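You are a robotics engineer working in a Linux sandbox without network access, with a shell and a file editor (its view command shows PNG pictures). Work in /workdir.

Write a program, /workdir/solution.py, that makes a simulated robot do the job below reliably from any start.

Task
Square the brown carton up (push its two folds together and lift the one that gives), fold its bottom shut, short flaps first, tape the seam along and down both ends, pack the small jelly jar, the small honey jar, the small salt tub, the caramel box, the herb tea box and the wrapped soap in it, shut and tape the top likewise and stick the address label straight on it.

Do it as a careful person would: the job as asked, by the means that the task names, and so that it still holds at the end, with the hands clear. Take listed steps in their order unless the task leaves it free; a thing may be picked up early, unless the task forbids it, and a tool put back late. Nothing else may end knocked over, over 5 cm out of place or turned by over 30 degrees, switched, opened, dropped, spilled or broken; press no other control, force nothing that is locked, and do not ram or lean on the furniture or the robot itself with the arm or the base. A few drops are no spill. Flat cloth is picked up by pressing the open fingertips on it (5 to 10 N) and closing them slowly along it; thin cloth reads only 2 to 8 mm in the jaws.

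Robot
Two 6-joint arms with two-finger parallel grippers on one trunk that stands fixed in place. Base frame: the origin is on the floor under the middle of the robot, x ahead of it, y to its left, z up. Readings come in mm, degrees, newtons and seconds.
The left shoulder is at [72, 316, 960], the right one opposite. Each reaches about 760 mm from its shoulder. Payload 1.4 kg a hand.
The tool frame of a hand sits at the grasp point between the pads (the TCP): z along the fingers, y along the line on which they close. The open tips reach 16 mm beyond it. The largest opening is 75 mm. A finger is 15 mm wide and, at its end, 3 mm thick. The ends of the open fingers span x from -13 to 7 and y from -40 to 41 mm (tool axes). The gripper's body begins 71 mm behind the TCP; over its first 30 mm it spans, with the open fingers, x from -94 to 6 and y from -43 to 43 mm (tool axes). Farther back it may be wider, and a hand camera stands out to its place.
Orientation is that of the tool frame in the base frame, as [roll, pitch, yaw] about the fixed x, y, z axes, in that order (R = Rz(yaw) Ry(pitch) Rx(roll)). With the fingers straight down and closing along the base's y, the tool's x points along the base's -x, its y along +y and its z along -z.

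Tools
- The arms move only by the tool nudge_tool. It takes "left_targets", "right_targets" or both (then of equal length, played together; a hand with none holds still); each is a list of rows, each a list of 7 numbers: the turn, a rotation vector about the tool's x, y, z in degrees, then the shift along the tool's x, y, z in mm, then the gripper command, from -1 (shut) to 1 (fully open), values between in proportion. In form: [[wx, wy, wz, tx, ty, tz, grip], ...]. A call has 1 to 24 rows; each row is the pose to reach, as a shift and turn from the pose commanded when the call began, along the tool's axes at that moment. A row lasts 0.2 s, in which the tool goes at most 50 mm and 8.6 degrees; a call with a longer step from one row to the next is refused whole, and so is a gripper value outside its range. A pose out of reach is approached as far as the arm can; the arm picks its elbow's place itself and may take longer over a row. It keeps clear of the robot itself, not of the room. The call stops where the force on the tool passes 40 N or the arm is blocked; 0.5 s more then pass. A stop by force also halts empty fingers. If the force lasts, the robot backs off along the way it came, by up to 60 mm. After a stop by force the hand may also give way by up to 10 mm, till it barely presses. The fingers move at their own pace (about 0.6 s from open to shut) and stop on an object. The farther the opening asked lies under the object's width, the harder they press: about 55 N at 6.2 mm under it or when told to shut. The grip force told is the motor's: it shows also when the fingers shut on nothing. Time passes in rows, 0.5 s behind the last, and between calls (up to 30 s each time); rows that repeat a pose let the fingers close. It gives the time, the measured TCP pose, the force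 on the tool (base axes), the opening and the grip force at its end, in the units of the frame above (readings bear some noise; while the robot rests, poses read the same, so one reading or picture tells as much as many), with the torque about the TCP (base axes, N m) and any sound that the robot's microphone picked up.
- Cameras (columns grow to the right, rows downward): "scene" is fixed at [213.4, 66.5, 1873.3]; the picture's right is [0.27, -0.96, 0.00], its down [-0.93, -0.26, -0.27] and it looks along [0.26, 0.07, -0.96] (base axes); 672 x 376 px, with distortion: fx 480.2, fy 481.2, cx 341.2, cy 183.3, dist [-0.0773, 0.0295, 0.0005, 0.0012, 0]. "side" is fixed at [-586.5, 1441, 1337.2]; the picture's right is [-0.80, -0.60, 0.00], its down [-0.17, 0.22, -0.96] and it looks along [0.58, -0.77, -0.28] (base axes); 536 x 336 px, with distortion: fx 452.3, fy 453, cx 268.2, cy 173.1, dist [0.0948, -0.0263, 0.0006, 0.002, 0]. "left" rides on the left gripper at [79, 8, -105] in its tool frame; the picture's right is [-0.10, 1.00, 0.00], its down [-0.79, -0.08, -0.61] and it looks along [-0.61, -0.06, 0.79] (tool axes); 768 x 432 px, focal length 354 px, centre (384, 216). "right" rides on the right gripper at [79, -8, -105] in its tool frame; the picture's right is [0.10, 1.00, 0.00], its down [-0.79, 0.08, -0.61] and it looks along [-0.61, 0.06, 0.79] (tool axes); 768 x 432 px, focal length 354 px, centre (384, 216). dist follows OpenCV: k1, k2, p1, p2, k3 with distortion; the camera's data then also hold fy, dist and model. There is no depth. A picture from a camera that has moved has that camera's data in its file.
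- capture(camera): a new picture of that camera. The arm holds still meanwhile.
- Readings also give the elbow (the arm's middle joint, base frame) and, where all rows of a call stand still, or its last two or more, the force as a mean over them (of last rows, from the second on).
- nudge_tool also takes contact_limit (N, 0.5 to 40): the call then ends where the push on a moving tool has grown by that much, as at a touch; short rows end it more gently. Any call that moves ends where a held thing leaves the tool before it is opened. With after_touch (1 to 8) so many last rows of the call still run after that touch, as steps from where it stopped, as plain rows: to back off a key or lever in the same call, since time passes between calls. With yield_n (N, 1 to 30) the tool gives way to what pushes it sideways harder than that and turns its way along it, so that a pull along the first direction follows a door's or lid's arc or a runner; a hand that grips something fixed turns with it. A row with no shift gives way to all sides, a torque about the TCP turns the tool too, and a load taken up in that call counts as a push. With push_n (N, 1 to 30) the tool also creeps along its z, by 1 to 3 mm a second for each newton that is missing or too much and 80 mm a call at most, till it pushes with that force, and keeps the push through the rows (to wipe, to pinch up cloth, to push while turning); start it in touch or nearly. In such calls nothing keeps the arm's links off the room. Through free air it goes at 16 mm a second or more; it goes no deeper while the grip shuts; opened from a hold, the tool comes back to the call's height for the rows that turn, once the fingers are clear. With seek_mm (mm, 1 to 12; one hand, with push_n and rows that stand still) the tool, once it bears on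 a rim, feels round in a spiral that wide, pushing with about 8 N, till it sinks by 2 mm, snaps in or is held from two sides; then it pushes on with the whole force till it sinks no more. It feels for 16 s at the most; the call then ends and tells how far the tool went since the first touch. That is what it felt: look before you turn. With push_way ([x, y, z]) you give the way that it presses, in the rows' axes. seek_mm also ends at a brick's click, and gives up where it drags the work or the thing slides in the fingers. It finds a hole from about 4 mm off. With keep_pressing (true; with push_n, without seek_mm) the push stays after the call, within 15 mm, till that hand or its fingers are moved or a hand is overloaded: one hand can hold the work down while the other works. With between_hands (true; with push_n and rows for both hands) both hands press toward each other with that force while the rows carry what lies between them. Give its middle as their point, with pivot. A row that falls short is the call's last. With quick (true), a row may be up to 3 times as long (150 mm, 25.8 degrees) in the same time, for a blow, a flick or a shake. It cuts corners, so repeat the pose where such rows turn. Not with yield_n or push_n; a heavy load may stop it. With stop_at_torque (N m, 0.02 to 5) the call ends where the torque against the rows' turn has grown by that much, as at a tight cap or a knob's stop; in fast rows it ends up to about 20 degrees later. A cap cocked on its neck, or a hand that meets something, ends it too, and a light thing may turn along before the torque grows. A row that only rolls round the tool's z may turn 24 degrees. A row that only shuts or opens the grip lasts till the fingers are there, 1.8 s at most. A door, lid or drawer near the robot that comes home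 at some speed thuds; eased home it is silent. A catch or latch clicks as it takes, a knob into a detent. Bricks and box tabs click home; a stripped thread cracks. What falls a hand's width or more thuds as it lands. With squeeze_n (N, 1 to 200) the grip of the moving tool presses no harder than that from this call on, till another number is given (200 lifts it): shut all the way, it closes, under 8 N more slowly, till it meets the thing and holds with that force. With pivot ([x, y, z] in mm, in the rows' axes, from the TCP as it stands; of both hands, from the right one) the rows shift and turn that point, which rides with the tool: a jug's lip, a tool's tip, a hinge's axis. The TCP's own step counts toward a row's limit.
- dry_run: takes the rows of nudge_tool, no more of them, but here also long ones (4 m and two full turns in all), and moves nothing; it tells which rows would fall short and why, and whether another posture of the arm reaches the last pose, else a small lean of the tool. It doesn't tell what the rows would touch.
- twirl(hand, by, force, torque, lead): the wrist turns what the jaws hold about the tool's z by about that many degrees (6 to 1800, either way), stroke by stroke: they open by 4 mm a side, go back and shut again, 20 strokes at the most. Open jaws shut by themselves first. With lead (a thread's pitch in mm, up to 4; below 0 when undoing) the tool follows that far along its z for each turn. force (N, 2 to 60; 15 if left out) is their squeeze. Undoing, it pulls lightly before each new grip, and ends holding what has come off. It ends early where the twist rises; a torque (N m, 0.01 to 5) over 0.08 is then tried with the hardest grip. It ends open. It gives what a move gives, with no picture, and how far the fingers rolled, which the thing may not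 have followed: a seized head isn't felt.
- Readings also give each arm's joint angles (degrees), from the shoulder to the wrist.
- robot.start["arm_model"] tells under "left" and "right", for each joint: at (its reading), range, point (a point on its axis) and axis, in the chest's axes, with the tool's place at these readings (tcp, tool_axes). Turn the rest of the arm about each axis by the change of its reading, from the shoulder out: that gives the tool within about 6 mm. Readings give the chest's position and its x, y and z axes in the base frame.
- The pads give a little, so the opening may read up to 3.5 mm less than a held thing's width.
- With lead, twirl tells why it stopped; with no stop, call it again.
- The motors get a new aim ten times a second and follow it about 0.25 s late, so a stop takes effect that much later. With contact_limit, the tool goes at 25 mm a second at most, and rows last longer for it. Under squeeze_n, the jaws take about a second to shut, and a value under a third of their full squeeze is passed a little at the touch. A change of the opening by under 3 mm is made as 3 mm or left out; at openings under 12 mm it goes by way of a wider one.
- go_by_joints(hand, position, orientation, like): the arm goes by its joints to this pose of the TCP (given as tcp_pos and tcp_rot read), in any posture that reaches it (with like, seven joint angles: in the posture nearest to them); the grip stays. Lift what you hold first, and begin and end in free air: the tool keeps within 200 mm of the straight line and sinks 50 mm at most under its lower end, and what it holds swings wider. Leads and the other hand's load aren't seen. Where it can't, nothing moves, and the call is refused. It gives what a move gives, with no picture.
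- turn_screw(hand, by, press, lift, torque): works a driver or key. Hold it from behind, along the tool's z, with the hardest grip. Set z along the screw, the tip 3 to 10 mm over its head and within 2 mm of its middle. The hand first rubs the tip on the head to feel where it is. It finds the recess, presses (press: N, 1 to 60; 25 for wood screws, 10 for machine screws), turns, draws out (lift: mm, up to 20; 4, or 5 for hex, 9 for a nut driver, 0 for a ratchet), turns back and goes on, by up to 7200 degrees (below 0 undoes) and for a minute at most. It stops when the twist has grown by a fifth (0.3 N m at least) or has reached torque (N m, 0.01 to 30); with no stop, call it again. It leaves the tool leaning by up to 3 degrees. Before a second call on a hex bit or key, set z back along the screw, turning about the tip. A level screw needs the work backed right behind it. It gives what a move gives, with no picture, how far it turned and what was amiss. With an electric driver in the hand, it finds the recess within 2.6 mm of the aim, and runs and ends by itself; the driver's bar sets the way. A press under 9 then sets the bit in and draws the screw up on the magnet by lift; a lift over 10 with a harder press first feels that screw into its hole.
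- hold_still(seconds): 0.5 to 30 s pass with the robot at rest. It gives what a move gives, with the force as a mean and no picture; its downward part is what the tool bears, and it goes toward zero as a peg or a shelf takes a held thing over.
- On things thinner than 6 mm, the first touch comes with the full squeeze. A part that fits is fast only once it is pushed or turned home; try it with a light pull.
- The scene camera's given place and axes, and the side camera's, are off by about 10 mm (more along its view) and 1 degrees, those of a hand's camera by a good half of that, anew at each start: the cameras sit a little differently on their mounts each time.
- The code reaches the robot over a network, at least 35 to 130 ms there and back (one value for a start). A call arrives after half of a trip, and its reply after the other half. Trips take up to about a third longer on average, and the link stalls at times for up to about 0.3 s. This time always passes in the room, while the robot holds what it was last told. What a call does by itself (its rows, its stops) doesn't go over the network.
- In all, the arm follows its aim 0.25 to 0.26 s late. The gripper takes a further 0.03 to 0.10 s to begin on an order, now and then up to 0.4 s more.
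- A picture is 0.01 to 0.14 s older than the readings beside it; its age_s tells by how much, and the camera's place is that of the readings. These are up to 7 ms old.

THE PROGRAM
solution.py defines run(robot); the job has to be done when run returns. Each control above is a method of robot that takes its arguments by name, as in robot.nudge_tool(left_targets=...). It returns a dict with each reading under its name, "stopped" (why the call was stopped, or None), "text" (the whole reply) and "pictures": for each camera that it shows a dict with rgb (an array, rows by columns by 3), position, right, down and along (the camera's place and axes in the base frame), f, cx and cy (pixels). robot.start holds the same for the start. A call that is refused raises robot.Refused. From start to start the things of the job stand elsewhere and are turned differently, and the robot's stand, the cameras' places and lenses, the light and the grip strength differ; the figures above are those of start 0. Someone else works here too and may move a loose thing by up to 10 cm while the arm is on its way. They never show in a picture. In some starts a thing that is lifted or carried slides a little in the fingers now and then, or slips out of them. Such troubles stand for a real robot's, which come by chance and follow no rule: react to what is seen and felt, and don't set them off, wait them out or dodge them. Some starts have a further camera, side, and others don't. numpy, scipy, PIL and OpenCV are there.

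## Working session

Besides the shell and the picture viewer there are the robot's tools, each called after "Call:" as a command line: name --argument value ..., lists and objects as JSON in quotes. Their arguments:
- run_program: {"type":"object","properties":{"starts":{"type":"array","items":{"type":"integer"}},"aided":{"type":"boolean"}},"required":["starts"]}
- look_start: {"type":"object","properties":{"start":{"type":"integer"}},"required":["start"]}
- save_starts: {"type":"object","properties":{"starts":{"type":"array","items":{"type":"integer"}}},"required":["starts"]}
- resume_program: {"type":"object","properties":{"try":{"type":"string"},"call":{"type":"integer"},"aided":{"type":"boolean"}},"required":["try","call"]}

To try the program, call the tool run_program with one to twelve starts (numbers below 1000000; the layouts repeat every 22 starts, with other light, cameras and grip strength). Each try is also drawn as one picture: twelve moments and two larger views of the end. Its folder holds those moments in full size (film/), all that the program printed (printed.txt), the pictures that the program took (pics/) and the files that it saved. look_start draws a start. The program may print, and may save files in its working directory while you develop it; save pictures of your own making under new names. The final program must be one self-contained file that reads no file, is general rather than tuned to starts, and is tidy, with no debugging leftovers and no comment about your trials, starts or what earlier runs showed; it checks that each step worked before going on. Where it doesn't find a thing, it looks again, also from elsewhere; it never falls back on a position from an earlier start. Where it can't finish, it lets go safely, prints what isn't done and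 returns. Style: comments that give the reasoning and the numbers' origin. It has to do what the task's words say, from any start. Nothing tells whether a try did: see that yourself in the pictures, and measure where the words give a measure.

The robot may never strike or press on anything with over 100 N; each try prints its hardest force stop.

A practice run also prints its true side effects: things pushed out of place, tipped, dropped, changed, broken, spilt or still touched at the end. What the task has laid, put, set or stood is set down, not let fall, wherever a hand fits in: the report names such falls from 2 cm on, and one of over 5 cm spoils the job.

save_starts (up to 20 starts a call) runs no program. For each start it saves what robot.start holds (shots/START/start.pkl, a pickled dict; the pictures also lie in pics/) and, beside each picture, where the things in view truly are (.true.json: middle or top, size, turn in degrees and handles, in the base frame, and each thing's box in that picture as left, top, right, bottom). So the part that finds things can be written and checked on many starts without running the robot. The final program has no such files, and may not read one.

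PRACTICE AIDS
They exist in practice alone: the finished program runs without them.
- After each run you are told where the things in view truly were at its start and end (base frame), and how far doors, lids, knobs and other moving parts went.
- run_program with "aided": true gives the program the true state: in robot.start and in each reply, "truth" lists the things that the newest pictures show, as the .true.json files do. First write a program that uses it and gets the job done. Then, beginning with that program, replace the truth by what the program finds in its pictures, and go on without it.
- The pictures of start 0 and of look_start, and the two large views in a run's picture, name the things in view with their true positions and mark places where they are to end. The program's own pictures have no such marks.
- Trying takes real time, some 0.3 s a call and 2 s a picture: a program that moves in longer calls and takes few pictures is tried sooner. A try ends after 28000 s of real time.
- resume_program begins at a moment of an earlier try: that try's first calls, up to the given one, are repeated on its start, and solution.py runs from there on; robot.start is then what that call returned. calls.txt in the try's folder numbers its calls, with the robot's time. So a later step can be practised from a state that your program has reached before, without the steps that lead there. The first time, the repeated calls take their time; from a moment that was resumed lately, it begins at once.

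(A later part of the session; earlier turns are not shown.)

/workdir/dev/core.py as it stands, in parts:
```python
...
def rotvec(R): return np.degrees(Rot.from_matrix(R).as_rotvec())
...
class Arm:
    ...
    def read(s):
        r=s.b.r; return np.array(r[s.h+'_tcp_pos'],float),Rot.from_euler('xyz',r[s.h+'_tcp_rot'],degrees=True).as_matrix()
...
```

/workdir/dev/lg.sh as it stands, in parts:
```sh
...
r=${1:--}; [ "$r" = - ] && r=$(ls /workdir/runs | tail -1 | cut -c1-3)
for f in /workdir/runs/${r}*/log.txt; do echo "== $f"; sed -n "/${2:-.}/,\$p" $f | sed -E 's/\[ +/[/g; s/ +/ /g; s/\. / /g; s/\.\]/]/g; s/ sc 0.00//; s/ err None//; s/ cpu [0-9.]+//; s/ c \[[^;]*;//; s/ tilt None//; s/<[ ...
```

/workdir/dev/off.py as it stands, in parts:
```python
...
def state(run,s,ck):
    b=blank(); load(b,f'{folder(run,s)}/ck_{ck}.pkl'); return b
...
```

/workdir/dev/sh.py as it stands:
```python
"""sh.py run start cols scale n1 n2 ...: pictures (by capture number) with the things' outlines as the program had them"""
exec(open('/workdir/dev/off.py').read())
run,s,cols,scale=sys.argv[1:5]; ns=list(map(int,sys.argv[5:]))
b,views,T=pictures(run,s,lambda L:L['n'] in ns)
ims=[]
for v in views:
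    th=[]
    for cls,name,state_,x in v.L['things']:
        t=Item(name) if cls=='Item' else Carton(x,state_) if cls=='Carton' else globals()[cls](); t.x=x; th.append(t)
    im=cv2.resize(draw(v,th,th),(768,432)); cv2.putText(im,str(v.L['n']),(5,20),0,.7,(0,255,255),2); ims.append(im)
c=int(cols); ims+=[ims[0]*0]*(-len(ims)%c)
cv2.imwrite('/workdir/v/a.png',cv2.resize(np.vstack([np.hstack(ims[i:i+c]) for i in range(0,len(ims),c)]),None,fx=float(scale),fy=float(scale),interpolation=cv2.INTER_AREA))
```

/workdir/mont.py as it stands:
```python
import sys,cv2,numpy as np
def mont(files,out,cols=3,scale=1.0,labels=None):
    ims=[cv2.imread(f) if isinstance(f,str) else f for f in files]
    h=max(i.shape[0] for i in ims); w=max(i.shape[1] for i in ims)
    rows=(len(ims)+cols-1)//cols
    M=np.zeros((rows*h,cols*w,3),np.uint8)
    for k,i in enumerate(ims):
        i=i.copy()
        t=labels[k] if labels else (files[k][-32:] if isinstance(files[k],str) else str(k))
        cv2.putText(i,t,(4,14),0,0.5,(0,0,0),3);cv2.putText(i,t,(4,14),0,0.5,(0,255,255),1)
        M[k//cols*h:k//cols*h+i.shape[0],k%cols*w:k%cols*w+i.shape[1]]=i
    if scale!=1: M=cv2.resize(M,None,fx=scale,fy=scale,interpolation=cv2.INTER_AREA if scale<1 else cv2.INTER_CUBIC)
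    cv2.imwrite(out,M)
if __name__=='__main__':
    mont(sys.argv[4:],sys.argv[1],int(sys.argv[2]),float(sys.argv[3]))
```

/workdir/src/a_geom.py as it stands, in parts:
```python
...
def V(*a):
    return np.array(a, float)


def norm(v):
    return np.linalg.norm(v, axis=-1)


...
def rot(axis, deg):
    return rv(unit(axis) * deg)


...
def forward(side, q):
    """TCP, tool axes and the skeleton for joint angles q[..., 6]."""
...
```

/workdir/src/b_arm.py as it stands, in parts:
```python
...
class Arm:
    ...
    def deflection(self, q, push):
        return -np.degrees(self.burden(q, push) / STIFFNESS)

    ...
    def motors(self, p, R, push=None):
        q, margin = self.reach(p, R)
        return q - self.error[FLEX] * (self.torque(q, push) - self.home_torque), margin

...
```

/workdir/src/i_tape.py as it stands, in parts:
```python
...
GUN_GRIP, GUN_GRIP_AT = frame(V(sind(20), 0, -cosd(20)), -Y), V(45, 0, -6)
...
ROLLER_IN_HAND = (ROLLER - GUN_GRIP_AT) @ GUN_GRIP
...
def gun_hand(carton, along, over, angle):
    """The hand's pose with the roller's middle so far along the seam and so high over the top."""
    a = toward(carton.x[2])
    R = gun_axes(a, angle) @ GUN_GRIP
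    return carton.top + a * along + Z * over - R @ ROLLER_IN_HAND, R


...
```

```bash
cd /workdir; cat src/h_fold.py; cat src/z_run.py
```

```text
# =====================================================================================
# Folding the four flaps that are on top. The empty carton slides at under 1 N, so one hand
# always takes up what the other pushes. Flaps spring back to about 0.6 of how far they went,
# which is why each is held until the next one lies over it.
# =====================================================================================
TORQUE = {'a': 0.27, 'n': 0.4}  # N m that bend a short and a long flap


def crease(carton, key):
    """The middle of a flap's crease, the way out of the carton there, and the way along the crease."""
    middle, half, axes = carton.panels(carton.x)[0][FLAPS.index(key)]
    run, up, out = axes.T
    return middle + up * half[1] - out * CARD / 2, out, run


def on_flap(carton, key, angle, radius, over=4, along=0):
    hinge, out, run = crease(carton, key)
    return hinge + radius * (Z * cosd(angle) - out * sind(angle)) + over * (out * cosd(angle) + Z * sind(angle)) + along * run


def slope(out, R):
    """How far the hand's outline leans over a flap that it pushes inward, from the vertical."""
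    roots = grid((-80, 2), (-26, 26), [-66]) @ R.T
    return np.degrees(np.arctan2(-roots @ out, roots[:, 2]).max())


def plough(carton, key, R, angle, along=0):
    """The fingertip's place and push with which the hand's outline holds a flap's edge at this angle."""
    out = crease(carton, key)[1]
    lean = max(slope(out, R), angle)
    radius = FLAP * cosd(lean - angle) if lean > angle else FLAP - 17
    return (on_flap(carton, key, angle, FLAP, along=along) - 17 * (Z * cosd(lean) - out * sind(lean)),
            -(out * cosd(lean) + Z * sind(lean)) * TORQUE[key[0]] * 1000 / radius)


def astride(carton, lean, twist=0):
    """Tool axes that close across the left long flap, which is bent in by `twist`, with the tips leant ahead."""
    _, out, run = crease(carton, 'n+')
    return frame((out * sind(twist) - Z * cosd(twist)) * cosd(lean) + run * sind(lean), out * cosd(twist) + Z * sind(twist))


def inner_tip(gap):
    return TIP - Y * (max(gap, 4) / 2 + 1.5)


def lift(bot, *arms, height=90):
    plans = {}
    for arm in arms:
        p, R = arm.aim
        plans[arm] = arm.plan([(p + Z * height, arm.reaching(R, p + Z * height), None, 0 * X)], step=30)
    bot.play(plans)


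def pusher(arm, carton, key, along, tilt, az, camera):
    """Tool axes, given against the seam's heading, for a push from over this flap's edge to where it lies flat."""
    return arm.reaching(leaning(tilt, carton.x[2] + az, carton.x[2] + camera), on_flap(carton, key, 0, 95, 22, along),
                        on_flap(carton, key, 90, 57, 0, along), point=TIP)


def press_down(bot, heights):
    """The hands bear on harder until their points, which are aimed lower, are down: {arm: (point, height)}.

    Tells whether they press there, give or take the 7 mm by which an arm's place is in doubt.
    """
    for _ in range(4):
        if any(arm.at(point)[2] > height for arm, (point, height) in heights.items()):
            bot.play({arm: arm.steer((None,) * 4, point) for arm, (point, _) in heights.items()})
    return all(arm.at(point)[2] <= height + 7 and arm.felt(point)[2] < -2 for arm, (point, height) in heights.items())


def far_pusher(bot):
    return pusher(bot.right, bot.carton, 'a+', 0, 40, 55, -96)


def fold_far(bot):
    """The right hand ploughs the far flap in while the left one holds the near flap.

    The flap's corner rubs on a long flap until it has wedged the walls square. In the empty
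    carton it is overbent, so that it rests low enough to keep them so.
    """
    L, R, carton = bot.left, bot.right, bot.carton
    deepest = 118 if carton.state == 'on flaps' else 104
    for _ in range(3):
        hover(bot, carton, lambda: {R: (on_flap(carton, 'a+', 0, 120, 35), far_pusher(bot))}, -1, TIP)
        A = R.aim[1]
        bot.move(R, plough(carton, 'a+', A, -12)[0] + Z * 3, A, point=TIP, step=25)
        bot.creep(R, [(p, None, None, f * min(0.8, 0.3 + angle / 30)) for angle in np.linspace(0, deepest, 10)
                      for p, f in [plough(carton, 'a+', A, angle)]],
                  answer=lambda push: L.plan([(None, None, None, -0.7 * push * LEVEL)], rows=1))
        down = press_down(bot, {R: (TIP, carton.top[2] - 6)})
        bot.play({R: R.plan([(plough(carton, 'a+', A, 70)[0] + Z * 5, None, None, 0 * X), (hook(carton, A)[0] + Z * 30,)],
                            TIP, rows=2), L: L.plan([(None, None, None, 0 * X)], rows=3)})
        if down:
            return carton.expect(far=0.6 * deepest - 8)
    raise Failed('the far flap did not fold')


def hook(carton, R):
    """The right fingertip's place and push as a backstop over the far crease."""
    hinge, out, _ = crease(carton, 'a+')
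    lean = slope(out, R)
    return hinge + 3 * out + 2 * Z - 20 * (Z * cosd(lean) - out * sind(lean)), -3 * (out + Z * np.tan(np.radians(lean)))


def heel(gap):
    """The corner with which the left hand's inner finger, leaning, bears on the near flap."""
    return inner_tip(gap) + 7 * X


def sweep_end(carton):
    """The left hand's pose 15 mm beyond the farthest that it reaches in folding."""
    (hinge, out, run), R = crease(carton, 'a-'), astride(carton, 15)
    return hinge - out * 57 + run * 14 + Z * 46 - R @ inner_tip(75), R


def bend_near(bot):
    """The left hand stands astride the left long flap and sweeps the near flap down with its inner finger.

    The hand is nearly upright, because one that leans into its push ducks and jams. The right hand is the backstop.
    """
    L, R, carton = bot.left, bot.right, bot.carton
    hinge, out, run = crease(carton, 'a-')
    hinge, tip, A = hinge + 14 * run, inner_tip(75), far_pusher(bot)
    stop, hold = hook(carton, A)
    bot.play({L: L.plan([(hinge + out * 20 + Z * 100, astride(carton, 15), 1)], tip, by_joints=True),
              R: R.plan([(stop + Z * 30, A)], TIP)})
    bot.play({L: L.plan([(hinge + out * 14 + Z * 56,)], tip, rows=3), R: R.plan([(stop, None, None, 0.2 * hold)], TIP, rows=3)})
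    # Inward and up from the crease (mm), push inward and down (N):
    steps = ((0, 56, 2, 0), (14, 55, 3.3, 0), (30, 51, 3.5, .8), (42, 44, 3.3, 1.8), (50, 33, 3, 3), (55, 20, 2, 4),
             (57, 8, 1, 4.6), (57, 1, 0, 4.8))
    bot.creep(L, [(hinge - out * d + Z * h, None, None, -out * level - Z * down) for d, h, level, down in steps], tip,
              answer=lambda push: R.plan([(None, None, None, hold * np.clip(-push @ out / 3.3, 0.2, 1.5))], TIP, rows=1))
    press_down(bot, {L: (tip, hinge[2] + 7)})
    st(bot)
    bot.play({L: L.plan([(hinge - out * 52 + Z * 27, None, None, 0 * X), (hinge - out * 34 + Z * 52,)], tip, rows=2),
              R: R.plan([(stop + Z * 30, None, None, 0 * X), (on_flap(carton, 'a+', 40, 60, 6),)], TIP, rows=2)})
    carton.expect(near=50)


def on_near(carton, angle, across):
    """The heel's place on the near flap: so near the crease that the palm stays behind the end of the long flap."""
    return on_flap(carton, 'a-', angle, 31, along=across)


def press_short(bot):
    """Presses both bent short flaps flat, and tells whether they lie so. A fingertip doesn't slide on the card,
    it drags the carton along: hence each follows its flap's arc.
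    """
    L, R, carton = bot.left, bot.right, bot.carton
    bot.move(L, on_near(carton, 10, 40) + Z * 10, astride(carton, 46), opening(60), point=heel(60))
    glance(bot, None, L, R)
    hinge, out, _ = crease(carton, 'a-')
    bot.play({L: L.plan([(on_near(carton, 35, 47), astride(carton, 46, 4), opening(52))], heel(52), rows=2),
              R: R.plan([(on_flap(carton, 'a+', 45, 60, 6),)], TIP, rows=2)})
    for angle in (57, 70, 81, 90, 97, 97):
        push = -(out * cosd(angle) + Z * sind(angle)) * min(7.5, (angle - 50) / 5.5)
        bot.play({L: L.steer((on_near(carton, angle, 47), None, None, push), heel(52)),
                  R: R.steer((on_flap(carton, 'a+', angle, 60), None, None, -4 * Z * (angle > 70)))})
    down = press_down(bot, {L: (heel(52), hinge[2] + 4), R: (TIP, hinge[2] + 3)})
    st(bot)
    return down


HELD = 48  # the left long flap's angle in the hand; from there on it keeps the short flaps under the right one


def twist_left(bot):
    """The left hand shuts on the left long flap and twists it in, until it keeps the short ones down by itself."""
    L, R, carton = bot.left, bot.right, bot.carton
    bot.creep(L, [(on_near(carton, 97, 55), astride(carton, 46, 8), opening(40), None)], heel(40), rows=2)
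    push, rows = Z * L.pushing[2], []
    for gap, across, twist in ((33, 58, 16), (27, 61, 24), (20, 65, 32), (13, 68, 41), (7, 70, 49), (0, 70, 57)):
        rows += L.plan([(on_near(carton, 97, across), astride(carton, 46, twist), opening(gap), push)], heel(gap), rows=1)
    bot.play({L: rows})
    lift(bot, R)
    bot.move(L, on_near(carton, 97, 70), astride(carton, 46, HELD), point=heel(0))
    st(bot)
    return 1 < L.gap < 12


def long_pusher(bot, arm):
    """This hand's long flap, where along it the hand pushes, and the tool axes that leave the other hand room."""
    key, along, *axes = ('n+', -52, 50, 8, -160) if arm is bot.left else ('n-', 40, 28, 70, -150)
    return key, along, pusher(arm, bot.carton, key, along, *axes)


def bend_long(bot, arm, start):
    """Ploughs this hand's long flap flat from the angle at which it stands, and keeps it pressed."""
    carton, (key, along, A) = bot.carton, long_pusher(bot, arm)
    bot.go(arm, plough(carton, key, A, start, along)[0] + Z * 35 + crease(carton, key)[1] * 8, A, -1, point=TIP)
    bot.creep(arm, [(p, None, None, f * np.clip((angle - start + 8) / 30, 0, 0.8)) for angle in np.linspace(start - 10, 92, 7)
                    for p, f in [plough(carton, key, A, angle, along)]])
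    bot.move(arm, force=-10 * Z, rows=2)
    st(bot)


def sweep_right(bot):
    """Folds the right long flap against the left hand's hold on the other one. Tells whether it went down."""
    L, R, carton = bot.left, bot.right, bot.carton
    key, along, _ = long_pusher(bot, R)
    A = pusher(R, carton, key, along, 24, 13, -132)  # not leaning into the push
    bot.go(R, plough(carton, key, A, 0, along)[0] + Z * 35 + crease(carton, key)[1] * 12, A, -1, point=TIP)
    glance(bot, None, R)
    (hinge, out, run), placed = crease(carton, key), carton.x.copy()
    grip, axes, held, B = L.at(heel(0)), L.pose()[1], L.aim[0] + L.aim[1] @ heel(0), L.aim[1]
    bot.move(R, hinge + run * along + out * 18 + Z * 60, point=TIP, step=25)
    # Inward and up from the crease (mm), push inward and down (N), and the left flap's angle, which has to make way:
    for d, h, level, down, twist in ((-8, 60, 2, 1, HELD), (3, 59, 4.5, 2.5, HELD), (14, 57, 5.5, 3.5, 41), (28, 51, 6, 4, 33),
                                     (41, 42, 5.5, 5, 33), (50, 30, 4.5, 6.5, 33), (55, 17, 3, 7.5, 33), (57, 6, 1.5, 9, 33),
                                     (57, 2, 0, 12, 33)):
        turn = rotvec(L.pose()[1] @ axes.T)[2]  # the carton goes with the hand that holds it
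        carton.x[:3] = (L.at(heel(0)) + rot(Z, turn) @ (placed[:3] - grip)) * LEVEL + Z * (placed[2] + turn)
        hinge, out, run = crease(carton, key)
        rows = R.steer((hinge + run * along - out * d + Z * h, None, None, -out * level - Z * down), most=16)
        # The left hand answers as if it reached to where the push is: that takes up its torque too.
        C, reach = rot(toward(placed[2]), twist - HELD) @ B, R.at(TIP) - held
        bot.play({R: rows, L: L.plan([(held + reach, C, None, -0.85 * rows[-1][2][0] * LEVEL - 2 * Z)], heel(0) + reach @ C, rows=1)})
        if norm(R.pose()[0] - R.aim[0]) > 36:
            break
    st(bot)
    if R.at(TIP)[2] < carton.top[2] + 16:
        return True
    bot.move_both((held, rot(toward(placed[2]), 9) @ B, None, -4 * Z), (R.at(heel(0)) + out * 30 + Z * 30, None, None, 0 * X),
                  point=heel(0), rows=5)
    bot.move(L, held, B, point=heel(0))
    return False


def fold_long(bot):
    L, R, carton = bot.left, bot.right, bot.carton
    if not any(sweep_right(bot) for _ in range(3)):
        raise Failed('the right long flap did not fold')
    carton.expect(right=92, left=30)
    bot.move(R, R.at(TIP), long_pusher(bot, R)[2], force=-10 * Z, point=TIP)
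    bot.move(L, *L.pose(), force=0 * X, rows=3)
    bot.move(L, grip=opening(25))
    bot.move(L, L.aim[0] - L.aim[1][:, 2] * 70)
    bend_long(bot, L, 28)
    lift(bot, L, R)


def astray(carton, place):
    return norm((carton.x[:3] - place) * V(1, 1, 5))


def shove(bot, place, within=22):
    """Pushes the folded carton to its place with a fingertip, each time on the spot of wall that lies farthest out."""
    carton = bot.carton
    spots = V(*[(along, side * HALF, carton.placed(carton.x)[0][2] - TABLE - 12) for along in (-80, 80) for side in (-1, 1)])
    spots = np.r_[spots, spots[:2] * Z + V(-X, X) * (LONG / 2 + CARD)]

    def best_push(p, inward, depth):
        Rs = V(*[leaning(tilt, heading(inward) + az, camera) for tilt in (-15, 5, 30, 45, 60) for az in range(-60, 61, 30)
                 for camera in range(0, 360, 30)])
        there = bot.obstacles(carton) + Carton(np.r_[carton.x[:2] + inward[:2] * depth, carton.x[2:]], carton.state).blocks()
        merits = V(*[np.minimum(bot.rate(arm, (p - inward * 20 - Rs @ TIP)[:, None], Rs[:, None], 0, bot.obstacles()),
                                bot.rate(arm, (p + inward * depth - Rs @ TIP)[:, None], Rs[:, None], 0, there, 10) + 10)
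                     for arm in bot.arms])
        i, j = np.unravel_index(merits.argmax(), merits.shape)
        return depth + 5 * min(0, merits[i, j] - 22), bot.arms[i], Rs[j], p, inward, depth

    for _ in range(10):
        if astray(carton, place) < within:
            return
        ps, inwards = local(carton.x, spots), V(Y, -Y, Y, -Y, X, -X) @ rot(Z, carton.x[2]).T
        depths = ((local(place, spots) - ps) * inwards).sum(1)
        depths *= min(1, 50 / depths.max())
        merit, arm, R, p, inward, depth = max((best_push(*push) for push in zip(ps, inwards, depths) if push[2] > 0),
                                              key=lambda push: push[0])
        if merit < -30:
            break
        bot.go(arm, p - inward * 20, R, -1, point=TIP)
        bot.creep(arm, [(p + inward * d, None, None, 0 * X) for d in (*np.arange(0, depth, 12), depth, depth)], most=7)
        bot.move(arm, p + inward * (depth - 20), force=0 * X, point=TIP, rows=3)
        carton.x[:2] += inward[:2] * depth / 2
        watch(bot, arm)
        follow(bot, carton, None, *bot.arms)
    if astray(carton, place) > within + 18:
        raise Failed('the carton could not be pushed into place')


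def fold_short(bot):
    """Begins with the near flap in the left hand, and ends with the left long flap there."""
    L, R, carton = bot.left, bot.right, bot.carton
    fold_far(bot)
    bot.move(L, grip=0)
    lift(bot, L, height=50)
    glance(bot, None, L, R)
    for _ in range(3):
        bend_near(bot)
        if press_short(bot) and twist_left(bot):
            return carton.expect(left=HELD, far=86, near=90)
        bot.move(L, L.at(0 * X), astride(carton, 46), opening(50), 0 * X)
        bot.move(L, L.aim[0] - L.aim[1][:, 2] * 60)
        lift(bot, L, R, height=70)
        follow(bot, carton, None, L, R)
    raise Failed('the short flaps did not fold')


def check_fold(bot):
    """Let go, folded long flaps rest at about 50 degrees. One that stands steeper is bent again."""
    for _ in range(3):
        x, state = bot.carton.x[:4], bot.carton.state
        recognise(bot, *(Carton(np.r_[x, 88, 88, angles], state) for angles in ((51, 51), (51, 10), (20, 51))), sure=1)
        angles = dict(zip(bot.arms, bot.carton.x[6:]))
        if min(angles.values()) > 35:
            return
        for arm in sorted(angles, key=angles.get, reverse=True):
            bend_long(bot, arm, angles[arm])
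        lift(bot, *bot.arms)
    raise Failed('the long flaps did not fold')


def fold(bot):
    fold_short(bot)
    fold_long(bot)
    check_fold(bot)
# =====================================================================================
# The job
# =====================================================================================
def shut_bottom(bot):
    stand_on_flaps(bot)
    fold(bot)


def shut_top(bot):
    slide(bot, bot.places['folding top'] - 4 * Z)
    fold(bot)


STEPS = (('finding the things', lambda bot: survey(bot, look_round(bot))),
         ('squaring the carton up', square_up),
         ('folding its bottom shut', shut_bottom),
         ('taping the bottom', lambda bot: seal(bot, bot.places['bottom'])),
         ('turning the carton over', turn_over),
         ('packing it', pack),
         ('folding its top shut', shut_top),
         ('taping the top', lambda bot: seal(bot, bot.places['top'])),
         ('sticking the label on', stick_label),
         ('putting the tape gun back', return_gun))


def let_go_of_all(bot):
    """Ends all pushes, sets down what the hands hold, and draws them off whatever they touch."""
    bot.move_both(*[(*arm.pose(), None, 0 * X) for arm in bot.arms], rows=4)
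    for arm in bot.arms:
        if arm.held is not None and arm.load:
            if bot.gun not in bot.things and arm is bot.right:
                put_gun(bot)
            else:
                put_aside(bot, arm, packing_zone(bot))
        else:
            bot.move(arm, grip=max(arm.grip, opening(30)))
            back = arm.aim[0] - arm.aim[1][:, 2] * 60
            bot.move(arm, back, arm.reaching(arm.aim[1], back), step=20)


def attempt(bot, step):
    """Runs a step, and tells what kept it from being done."""
    try:
        step(bot)
    except (Failed, bot.robot.Refused) as trouble:
        return str(trouble)


def run(robot):
    bot = Bot(robot)
    for i, (_, step) in enumerate(STEPS):
        if trouble := attempt(bot, step):
            print(f'Stopped: {trouble}. Not done: ' + ', '.join(name for name, _ in STEPS[i:]) + '.')
            attempt(bot, let_go_of_all)
            attempt(bot, return_gun)
            break
    attempt(bot, rest)
```

```bash
cd /workdir; grep -B1 -A1 "blocked" runs/{094_start10,094_start4,094_start8,096_start13,096_start17,096_start19,096_start21,098_start5}/log.txt | sed -E 's/\[ +/[/g; s/ +/ /g; s/\. / /g; s/\.\]/]/g; s/runs\///; s/; the commanded.*//; s/\/log.txt//' | cut -c1-190 | head -50; cat dev/off.py; cat src/a_geom.py | sed -n 1,212p
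```

```text
094_start10-#81 t129 open_tube<stages | l [505 162 719] e[-1 2 -5] f[-7.8 -19.9 -1.2] g0 | r [377 -195 746] e[-1 -2 1] f[7.4 20.6 1.8] g0
094_start10: ! 82 stopped in row 2 (right hand): the arm was blocked (hand on something outside)
094_start10-#82 t130 open_tube<stages | l [501 158 722] e[0 0 0] f[0 0 0] g0 | r [375 -194 751] e[0 0 0] f[0 0 0] g0
--
094_start4- roller [137 2 1] f [0 -0 -1] gun ('true', [135.0, 2.0, -1.0], 92) c [416, -85, 846] yaw -26.0 tilt 90; bb=90 fb=90 lb=90 rb=90 
094_start4: ! 249 stopped in row 2 (right hand): the arm was blocked
094_start4-FAILED seal the tape did not take
--
094_start8-#187 t262 go<fold_long | r [331 -715 1012] e[43 36 17] f[-2.9 -3.2 -0.9] g0 CLEAR-138
094_start8: ! 188 stopped in row 2 (right hand): the arm was blocked
094_start8-#188 t263 fold_long<s_long | r [331 -724 1003] e[0 0 0] f[0 0 0] g0 CLEAR-129
094_start8: ! 189 stopped in row 2 (right hand): the arm was blocked
094_start8-#189 t264 fold_long<s_long | r [328 -721 993] e[0 0 0] f[0 0 0] g0 CLEAR-132 | l [432 66 912] e[0 0 0] f[0 0 0] g4
094_start8: ! 190 stopped in row 2 (right hand): the arm was blocked
094_start8-#190 t265 fold_long<s_long | r [302 -691 941] e[0 0 0] f[0 0 0] g0 CLEAR-136 | l [428 48 916] e[0 0 0] f[0 0 0] g4
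094_start8: ! 191 stopped in row 2 (right hand): the arm was blocked
094_start8-#191 t266 fold_long<s_long | r [295 -684 941] e[0 0 0] f[0 0 0] g0 CLEAR-132 | l [430 41 921] e[0 0 0] f[0 0 0] g4
094_start8: ! 192 stopped in row 2 (right hand): the arm was blocked
094_start8-#192 t267 fold_long<s_long | r [278 -671 939] e[0 0 0] f[0 0 0] g0 CLEAR-132 | l [428 29 925] e[0 0 0] f[0 0 0] g4
094_start8: ! 193 stopped in row 2 (right hand): the arm was blocked (forearm on something outside)
094_start8-#193 t268 fold_long<s_long | r [271 -665 939] e[0 0 0] f[0 0 0] g0 CLEAR-132 | l [428 21 928] e[0 0 0] f[0 0 0] g4
094_start8: ! 194 stopped in row 3 (right hand): the arm was blocked
094_start8-#194 t269 fold_long<s_long | r [259 -658 938] e[0 0 0] f[0 0 0] g0 CLEAR-132 | l [428 16 929] e[0 0 0] f[0 0 0] g4
094_start8: ! 195 stopped in row 3 (right hand): the arm was blocked
094_start8-#195 t270 fold_long<s_long | r [229 -649 931] e[0 0 0] f[0 0 0] g0 CLEAR-132 | l [427 10 931] e[0 0 0] f[0 0 0] g4
094_start8: ! 196 stopped in row 2 (right hand): the arm was blocked
094_start8-#196 t271 fold_long<s_long | r [223 -646 930] e[0 0 0] f[0 0 0] g0 CLEAR-131 | l [427 10 932] e[0 0 0] f[0 0 0] g4
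094_start8: ! 197 stopped in row 3 (right hand): the arm was blocked (forearm on something outside)
094_start8-#197 t272 fold_long<s_long | r [212 -646 928] e[0 0 0] f[0 0 0] g0 CLEAR-132 | l [428 10 931] e[0 0 0] f[0 0 0] g4
--
096_start13-CKPT twist call 194 t 269
096_start13: ! 195 stopped in row 13 (left hand): the arm was blocked
096_start13-#195 t272 twist_left<stages | l [442 67 910] e[0 0 0] f[0 0 0] g35
--
096_start17-#181 t258 fold_near<fold_short | l [444 63 962] e[-1 40 23] f[-0.3 -16.2 -18.2] g75 | r [547 -152 867] e[-12 -3 -15] f[-1.8 2.4 -5.3] g0
096_start17: ! 182 stopped in row 1 (left hand): the arm was blocked
096_start17-#182 t259 fold_near<fold_short | l [452 20 908] e[0 0 0] f[0 0 0] g75 | r [522 -156 840] e[0 0 0] f[0 0 0] g0
--
096_start19-CKPT twist call 191 t 282
096_start19: ! 192 stopped in row 13 (left hand): the arm was blocked (hand on something outside)
096_start19-#192 t286 twist_left<stages | l [464 72 909] e[0 0 0] f[0 0 0] g50
--
096_start21-CKPT twist call 186 t 285
096_start21: ! 187 stopped in row 13 (left hand): the arm was blocked
096_start21-#187 t289 twist_left<stages | l [471 46 936] e[0 0 0] f[0 0 0] g36
--
098_start5-#249 t333 press_down<fold_far | r [459 -106 918] e[31 6 46] f[-6.9 2.3 -15.8] g0
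098_start5: ! 250 stopped in row 2 (right hand): the arm was blocked
098_start5-#250 t334 press_down<fold_far | r [463 -109 922] e[0 0 0] f[0 0 0] g0
"""offline harness"""
import glob,pickle,sys,os,time,json
exec('\n'.join(open(f).read() for f in sorted(glob.glob('/workdir/src/*.py'))+['/workdir/dev/hooks.py']))
sys.path.insert(0,'/workdir'); from mont import mont
class Fake: pass
def blank():
    r=Fake(); r.start=pickle.load(open('/workdir/shots/17/start.pkl','rb')); return Bot(r)
def folder(run,s): return f'/workdir/runs/{int(run):03d}_start{s}'
def state(run,s,ck):
    b=blank(); load(b,f'{folder(run,s)}/ck_{ck}.pkl'); return b
def pictures(run,s,pick=lambda L:True,raw=False,b=None):
    """views as the program had them; raw: without calibration"""
    d=folder(run,s); b=b or blank(); views=[]; T={}
    Ls=pickle.load(open(d+'/pics.pkl','rb')); files=sorted(glob.glob(d+'/pics/*.png'))[-len(Ls):]
    for L,file in zip(Ls,files):
        assert L['cam'] in file
        if not pick(L): continue
        b.reading=L['r']
        for a in b.arms:
            a.__dict__.update({k:v for k,v in L['arms'][a.name].items() if k!='error'})
            if not raw: a.error[:]=L['arms'][a.name]['error']; a.recalibrate()
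        if not raw: b.scene_error[:]=L['scene_error']
        v=View(dict(L['pic'],rgb=cv2.imread(file)[:,:,::-1].copy()),b,getattr(b,L['cam'],None)); v.L=L; views.append(v)
        T.update({t['name']:t for t in L['r'].get('truth',[])})
    return b,views,T
def draw(v,things,others=()):
    im=np.clip(v.rgb*120,0,255).astype(np.uint8)[:,:,::-1].copy(); im[v.hidden>0]=im[v.hidden>0]//2+V(60,0,0).astype(np.uint8)
    for t in things:
        if t.x is None: continue
        rows,h=outline(v,t,others)
        if len(rows):
            o,d=find_edges(v.map(t.colour),h,rows,3)
            for r,o,d in zip(rows,o,d): cv2.circle(im,tuple(np.rint(r[3:5]).astype(int).tolist()),1,(0,255,0) if d>.2 and abs(o)<2 else (0,0,255),-1)
    return im[::-1,::-1].copy() if v.arm else im
class Sim:
    """ideal stand-in: arms go where told; for catching bugs and clearances"""
    def __init__(s,b): s.b=b; s.t=0
    def reading(s):
        r=dict(s.b.reading); r.update(clock=s.t,stopped=None,text='')
        for a in s.b.arms:
            p,R,_=forward(a.side,a.goal); r[a.name+'_tcp_pos']=p; r[a.name+'_tcp_rot']=Rotation.from_matrix(R).as_euler('xyz',degrees=True)
            g=(a.grip+1)*37.5; r[a.name+'_finger_gap']=g if g>1 else s.width(a)
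        return r
    def width(s,a):
        p,R=a.aim
        if a.held is not None and len(a.held)==1: return s.w
        if a.side==1 and (a.held is not None or norm(s.b.gun.p-p)<70): return 23
        for t in s.b.items:
            if norm(t.p+Z*45-p)<35: s.w=width_in(t,R)-1; return s.w
        return 3 if DEV.get('flap',1) else 0
    def nudge_tool(s,**k): s.b.heard+='rip'; s.t+=.5+.2*len(k.get('left_targets') or k['right_targets']); return s.reading()
    def go_by_joints(s,**k): return s.reading()
    def hold_still(s,seconds): s.t+=seconds; return s.reading()
def dry(b,*fs,verbose=0):
    global follow,st,gt,LOG,glance,recognise,it,lt,bare
    glance=it=lt=lambda *a:None; bare=lambda b:0
    def recognise(bot,c,*o,**k): watch(bot,*bot.arms); bot.things[0]=bot.carton=c; c.x[3]=91
    b.robot=Sim(b); b.reading=b.robot.reading(); st=gt=lambda *a:None
    def follow(bot,t,*c):
        if isinstance(t,Sheet) and DEV.get('dragged'): t.x=bot.flat_place.copy()
        return 0
    out=[]; mins={}
    def play(self,plans,**kw):
        n=max(map(len,plans.values())); Q={a:np.array([r[0] for r in pl+pl[-1:]*(n-len(pl))]) for a,pl in plans.items()}
        for a,pl in plans.items():
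            q=Q[a]; M=np.minimum(q-Q_LO,Q_HI-q); M[:,2]=np.minimum(M[:,2],q[:,2]-FORE_BEND-20); m=M.min(); j=M.min(0).argmin()+1
            mid,rad=a.balls(q,(pl[-1][1]+1)*37.5); o=self.other(a); om,orad=o.balls(Q.get(o,o.goal[None]))
            D={'table':mid[...,2]-TABLE,'mount':block_distance(mid,self.room[0]),'fence':block_distance(mid,self.room[1]),'arm':(norm(mid[:,:,None]-om[:,None])-orad).min(-1)}
            for t in self.things:
                if t is self.carton and not DEV.get('carton') or t is self.gun and norm(t.p-a.aim[0])<190 or isinstance(t,Item) and norm(t.p-a.aim[0])<170 and abs(a.aim[1][2,1])<.05 and (a.grip>-1 or a.held is not None): continue
                D[t.name[:5]]=distance(mid,t.blocks())
            c=(99,'')
            for k,d in D.items():
                d=d-rad; d[:,FINGER_ENDS]=99
                if k=='table' and a.held is not None: d[:,HAND_BALLS:HAND_BALLS+len(a.held)]=99
                c=min(c,(d.min(),f'{k}{d.min(0).argmin()}'))
            who=_who(); k=who.split('<')[-1] if who.startswith(('go<','lift<')) else who.split('<')[0]; k=k+a.name[0].upper()
            e=mins.get(k,((99,0),(99,''))); mins[k]=min(e[0],(m,j)),min(e[1],c)
            if who.startswith('drag'): DEV['dragged']=1
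        return _p(self,plans,**kw)
    Bot.play=play; LOG=print if verbose else (lambda *a:None); DEV['dragged']=0
    try:
        for f in fs: f(b)
    except Failed as e: print('FAILED',e)
    print(f't{b.robot.t:.0f}',' '.join(f'{k}:'+f'J{j}={m:.0f} '*int(m<4)+f'{w}={c:.0f}'*int(c<3) for k,((m,j),(c,w)) in mins.items() if m<4 or c<3))
import re

import cv2
import numpy as np
from scipy.spatial.transform import Rotation

# =====================================================================================
# Geometry. Lengths are in mm, angles in degrees, forces in N, all in the base frame.
# =====================================================================================
X, Y, Z = np.eye(3)
LEVEL = np.array([1.0, 1.0, 0.0])
TABLE = 720.0  # height of the packing table


class Failed(Exception):
    """A step could not be done or did not take."""


def V(*a):
    return np.array(a, float)


def norm(v):
    return np.linalg.norm(v, axis=-1)


def unit(v):
    return np.asarray(v, float) / norm(v)[..., None]


def cosd(a):
    return np.cos(np.radians(a))


def sind(a):
    return np.sin(np.radians(a))


def wrap(a, period=360):
    return (a + period / 2) % period - period / 2


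def heading(v):
    return np.degrees(np.arctan2(v[..., 1], v[..., 0]))


def toward(az):
    return np.stack([cosd(az), sind(az), 0 * np.asarray(az, float)], -1)


def rv(x):
    return Rotation.from_rotvec(np.radians(x)).as_matrix()


def rot(axis, deg):
    return rv(unit(axis) * deg)


def rotvec(R):
    return np.degrees(Rotation.from_matrix(R).as_rotvec())


def frame(z, y):
    """Tool axes with the fingers along z, closing as nearly along y as can be."""
    z = unit(z)
    y = unit(y - z * (y @ z))
    return np.c_[np.cross(y, z), y, z]


def tool(fwd=0, side=0, spin=0, yaw=0):
    """Fingers down, spun about themselves, then tips leant left, then ahead, then all yawed."""
    return rot(Z, yaw) @ rot(Y, -fwd) @ rot(X, side) @ rot(Z, spin) @ frame(-Z, Y)


def leaning(tilt, az, camera):
    """Fingers `tilt` off the vertical with their tips toward heading az, the camera toward the other heading."""
    z = toward(az) * sind(tilt) - Z * cosd(tilt)
    return frame(z, np.cross(z, toward(camera) + Z * (toward(camera) @ z) / cosd(tilt)))


def block(middle, half, axes=np.eye(3)):
    return np.asarray(middle, float), np.asarray(half, float), axes


def block_distance(points, box):
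    d = abs((points - box[0]) @ box[2]) - box[1]
    return norm(np.maximum(d, 0)) + np.minimum(d.max(-1), 0)


def distance(points, blocks):
    return np.min([block_distance(points, box) for box in blocks], 0)


def corners(box):
    signs = np.array([(i, j, k) for i in (-1, 1) for j in (-1, 1) for k in (-1, 1)])
    return box[0] + (signs * box[1]) @ box[2].T


def drum(middle, radius, z0, z1):
    ring = toward(np.arange(0, 360, 18)) * radius + middle * LEVEL
    return np.r_[ring + Z * z0, ring + Z * z1]


# =====================================================================================
# The arms. Link lengths and joint ranges are those of robot.start["arm_model"].
# `side` is -1 for the left arm and +1 for the right one, which is its mirror image.
# =====================================================================================
SHOULDER, UPPER, FORE, WRIST, FORE_BEND = 20.0, 264.0, 252.2, 74.0, 13.77
TCP = V(44, 0, 166.3)  # from the wrist's centre, in tool axes
Q_LO, Q_HI = V(-148, -88, 2, -88, 2, -118), V(173, 118, 175, 88, 178, 118)
TIP = V(-3, 0, 16)  # the end of the shut fingers


def base(side):
    return V(60, -300 * side, 960)


def forward(side, q):
    """TCP, tool axes and the skeleton for joint angles q[..., 6]."""
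    u = toward(side * q[..., 0])
    n = np.cross(Z, u)

    def ray(elevation):
        return cosd(elevation)[..., None] * u + sind(elevation)[..., None] * Z

    e = 90 - q[..., 1]
    S = base(side) + SHOULDER * u
    E = S + UPPER * ray(e)
    P = E + FORE * ray(e - q[..., 2] + FORE_BEND)
    d = ray(e - q[..., 2] - q[..., 3])
    W = P + WRIST * d
    x5 = np.cross(n, d)
    a5, a6 = side * (q[..., 4:5] - 90), side * q[..., 5:6]
    y5, z = n * cosd(a5) + d * sind(a5), d * cosd(a5) - n * sind(a5)
    R = np.stack([x5 * cosd(a6) + y5 * sind(a6), y5 * cosd(a6) - x5 * sind(a6), z], -1)
    return W + R @ TCP, R, (S, E, P, W, n, x5)


def inverse(side, p, R):
    """Joint angles (elbow up) and their margin to the nearest limit, below 0 if out of reach."""
    def dot(a, b):
        return (a * b).sum(-1)

    w = p - R @ TCP - base(side)
    az = heading(w)
    u = toward(az)
    n, z = np.cross(Z, u), R[..., 2]
    e = np.degrees(np.arctan2(z[..., 2], dot(z, u)))
    e = np.where(e > 90, e - 360, e)
    d = cosd(e)[..., None] * u + sind(e)[..., None] * Z
    x5 = np.cross(n, d)
    a5 = np.degrees(np.arctan2(-dot(n, z), dot(d, z)))
    a6 = np.degrees(np.arctan2(-dot(x5, R[..., 1]), dot(x5, R[..., 0])))
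    r, h = dot(w, u) - SHOULDER - WRIST * cosd(e), w[..., 2] - WRIST * sind(e)
    span = np.hypot(r, h)
    bend = np.degrees(np.arccos(np.clip((span ** 2 - UPPER ** 2 - FORE ** 2) / (2 * UPPER * FORE), -1, 1)))
    e1 = np.degrees(np.arctan2(h, r) + np.arctan2(FORE * sind(bend), UPPER + FORE * cosd(bend)))
    q = np.stack([side * az, 90 - e1, bend + FORE_BEND, wrap(e1 - bend - FORE_BEND - e),
                  90 + side * a5, side * a6], -1)
    # A nearly straight elbow may flip over, so the last 20 degrees count as out of reach.
    elbow = bend - 20 - np.maximum(0, span - UPPER - FORE)
    return q, np.minimum(np.minimum(q - Q_LO, Q_HI - q).min(-1), elbow)


def joint_axes(side, q):
    p, R, (S, E, P, W, n, x5) = forward(side, q)
    return np.array([side * Z, n, n, n, side * x5, side * R[:, 2]]), np.array([base(side), S, E, P, W, W]), p, R


def lever(side, q, point):
    """Joint torques (N m) per newton at a point given in tool axes: 6 x 3."""
    axes, origins, p, R = joint_axes(side, q)
    return np.cross(axes, (p + R @ point - origins) / 1000)


def own_weight(side, q):
    """Joint torques from the links' weight. The masses are rough: only the pattern matters."""
    axes, o, _, R = joint_axes(side, q)
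    torque = np.zeros(6)
    for kg, middle, k in ((1.2, (o[1] + o[2]) / 2, 2), (1.0, (o[2] + o[3]) / 2, 3),
                          (0.5, (o[3] + o[4]) / 2, 4), (0.8, o[4] + R @ V(10, 0, 60), 6)):
        torque[:k] += np.cross(axes[:k], (middle - o[:k]) / 1000) @ (-9.81 * kg * Z)
    return torque


FINGER_ENDS = [0, 1, 2, 9, 10, 11]  # the balls of hand_balls that are meant to touch things
HAND_BALLS = 24


def hand_balls(side, gap):
    """Balls (x, y, z, radius) that cover the fingers, their flared roots, the body and the camera."""
    g, balls = gap / 2, []
    for k in (1, -1):
        balls += [(-3, k * (g + 2), 10, 5), (-5, k * (g + 4), -3, 8), (-8, k * (g + 7), -20, 12),
                  (-25, k * (g + 8), -35, 13), (-8, k * (g + 12), -47, 15), (-42, k * (g + 12), -54, 15),
                  (-76, k * (g + 12), -56, 15), (-14, k * 25, -72, 20), (-74, k * 25, -72, 20)]
    balls += [(-44, 0, -100, 32), (-44, 0, -135, 32), (-44, 0, -166, 34),
              (82, -8 * side, -108, 20), (10, 0, -135, 8), (45, 0, -128, 8)]
    return np.array(balls, float)


def arm_balls(side, q, gap, held=None):
    """Middles and radii of balls that cover the hand, the links and what the hand holds."""
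    p, R, (S, E, P, W, _, x5) = forward(side, q)
    own = hand_balls(side, gap) if held is None else np.r_[hand_balls(side, gap), held]
    links = [W - 70 * x5, (W + P) / 2 - 30 * x5] + [P + (E - P) * t for t in (0, .2, .4, .6, .8, 1)] \
        + [E + (S - E) * t for t in (.2, .4, .6)]
    middles = np.concatenate([p[..., None, :] + np.einsum('...ij,kj->...ki', R, own[:, :3]),
                              np.stack(links, -2)], -2)
    return middles, np.r_[own[:, 3], 40, 38, 38, 36, 36, 36, 42, 52, 42, 36, 36]
```

```bash
cd /workdir; export OMP_NUM_THREADS=1; cat > /tmp/t1.py <<'E'
exec(open('/workdir/dev/off.py').read())
b=state(100,9,'seal'); R=b.right; c=b.carton; c.x[:3]=481,-50,-29
R.load=4.3,(V(105,10,0)-GUN_GRIP_AT)@GUN_GRIP
M=rot(Z,c.x[2])
for pose,push in (((62,12,78),(-2,-4,-15)),((47,12,75),(-3,-4,-15)),((31,12,72),(-2,-3,-15)),((15,12,68),(-2,-3,-15)),((0,12,65),(0,0,-15)),((-50,12,52),(0,0,-15)),((-100,12,45),(0,0,-15)),((0,12,65),(0,0,-11)),((-100,12,45),(0,0,-11)),((-100,12,45),(0,0,-9)),((-126,-58,38),(9,0,0)),((-126,-58,60),(9,0,0)),((126,-58,96),(-8,0,0))):
    p,A=gun_hand(c,*pose); ps=(M@V(*push),ROLLER_IN_HAND); q=R.motors(p,A,ps)[0]; d=R.deflection(q,ps)
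    p0,R0,_=forward(1,q); p1,R1,_=forward(1,q+d)
    print(pose,push,d.round(0),'mm',norm(p1-p0).round(),'deg',norm(rotvec(R0.T@R1)).round(),'cmd',(q+d).round())
E
python3 /tmp/t1.py; python3 dev/sh.py 100 9 3 0.8 283 304 328 2>&1 | tail -2; ls runs/100_start9/pics | tr '\n' ' ' | cut -c1-900
```

```text
(62, 12, 78) (-2, -4, -15) [-0.  4.  4. 20.  2.  3.] mm 130.0 deg 30.0 cmd [ 16.  13.  97.  30.  53. -25.]
(47, 12, 75) (-3, -4, -15) [ 0.  4.  5. 22.  0.  5.] mm 141.0 deg 34.0 cmd [ 20.   8. 103.  29.  55. -23.]
(31, 12, 72) (-2, -3, -15) [ 0.  4.  4. 20.  0.  5.] mm 137.0 deg 31.0 cmd [ 24.   4. 108.  25.  60. -24.]
(15, 12, 68) (-2, -3, -15) [ 0.  4.  5. 21. -0.  6.] mm 144.0 deg 32.0 cmd [ 29.  -1. 114.  23.  65. -25.]
(0, 12, 65) (0, 0, -15) [-0.  4.  4. 16. -0.  5.] mm 121.0 deg 25.0 cmd [ 33.  -4. 118.  15.  71. -27.]
(-50, 12, 52) (0, 0, -15) [-0.  3.  4. 15. -2.  8.] mm 118.0 deg 23.0 cmd [ 54. -11. 130.   6.  93. -29.]
(-100, 12, 45) (0, 0, -15) [-0.  3.  3. 12. -3.  9.] mm 96.0 deg 18.0 cmd [ 71. -10. 133.  -3. 110. -30.]
(0, 12, 65) (0, 0, -11) [-0.  2.  2. 10. -0.  3.] mm 79.0 deg 16.0 cmd [ 33.  -6. 116.   9.  71. -29.]
(-100, 12, 45) (0, 0, -11) [-0.  2.  2.  8. -2.  6.] mm 62.0 deg 11.0 cmd [ 71. -11. 132.  -8. 111. -33.]
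(-100, 12, 45) (0, 0, -9) [-0.  1.  2.  5. -1.  5.] mm 44.0 deg 8.0 cmd [ 71. -12. 131. -11. 111. -35.]
(-126, -58, 38) (9, 0, 0) [ -3.  -1.  -0.  -0.  10. -11.] mm 55.0 deg 16.0 cmd [ 78.  -1. 141. -43. 136. -56.]
(-126, -58, 60) (9, 0, 0) [ -3.  -1.  -1.  -5.  11. -12.] mm 75.0 deg 18.0 cmd [ 60. -14. 134. -27. 113. -41.]
(126, -58, 96) (-8, 0, 0) [  2.  -1.   0.   9. -11.  10.] mm 72.0 deg 21.0 cmd [  6.  37.  64.  26.  22. -12.]
244_scene.json 244_scene.png 246_scene.json 246_scene.png 247_right.json 247_right.png 258_scene.json 258_scene.png 272_scene.json 272_scene.png 276_scene.json 276_scene.png 277_left.json 277_left.png 278_right.json 278_right.png 287_scene.json 287_scene.png 288_left.json 288_left.png 289_right.json 289_right.png 291_scene.json 291_scene.png 292_right.json 292_right.png 297_scene.json 297_scene.png 298_left.json 298_left.png 301_scene.json 301_scene.png 317_scene.json 317_scene.png 339_scene.json 339_scene.png 364_scene.json 364_scene.png 368_scene.json 368_scene.png 434_scene.json 434_scene.png 435_left.json 435_left.png 436_right.json 436_right.png 438_right.json 438_right.png 440_scene.json 440_scene.png 441_left.json 441_left.png 442_right.json 442_right.png 443_scene.json 443_scene.png 444_left.json 444_left.png 445_right.json 445_right.png 452_scene.json 452_scene.png 453_left.json
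```

```bash
cd /workdir; cat dev/vw.py | head -20; python3 - <<'E'
import cv2,numpy as np
d='/workdir/runs/100_start9/pics/'
a=cv2.imread(d+'438_right.png'); b=cv2.imread(d+'441_left.png')[::-1,::-1]; c=cv2.imread(d+'440_scene.png')
c=cv2.resize(c[40:230,250:590],(768,432))
e=cv2.imread(d+'442_right.png')[::-1,::-1]
cv2.imwrite('/workdir/v/a.png',np.vstack([np.hstack([a[::-1,::-1],b]),np.hstack([c,e])]))
E
```

```text
import sys,glob,os,cv2
sys.path.insert(0,'/workdir')
from mont import mont
# usage: vw.py cols scale RUN[:start,start]|- patterns...   hand pictures are turned upright
cols=int(sys.argv[1]); sc=float(sys.argv[2]); run,_,st=sys.argv[3].partition(':')
if run=='-': run=max(int(os.path.basename(f).split('_')[0]) for f in glob.glob('/workdir/runs/*'))
runs=[f'/workdir/runs/{int(run):03d}_start{s}' for s in st.split(',')] if st else sorted(glob.glob('/workdir/runs/%03d_*'%int(run)))
fs=[]
for r in runs:
    for p in sys.argv[4:] or ['pics/*']:
        p,_,sl=p.partition('@'); g=[f for f in sorted(glob.glob(r+'/'+p)) if f.endswith(('png','jpg'))]
        fs+=eval(f'g[{sl}]') if sl else g
if not sys.argv[4:]: fs=[f for f in fs if '/000_' not in f]
ims=[]
for f in fs:
    i=cv2.imread(f)
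    if f.endswith(('left.png','right.png')): i=i[::-1,::-1].copy()
    ims.append(i)
mont(ims,'/workdir/v/a.png',cols,sc,[f.split('_start')[1].split('/')[0]+':'+os.path.basename(f)[:-4] for f in fs]); print(len(fs))
```

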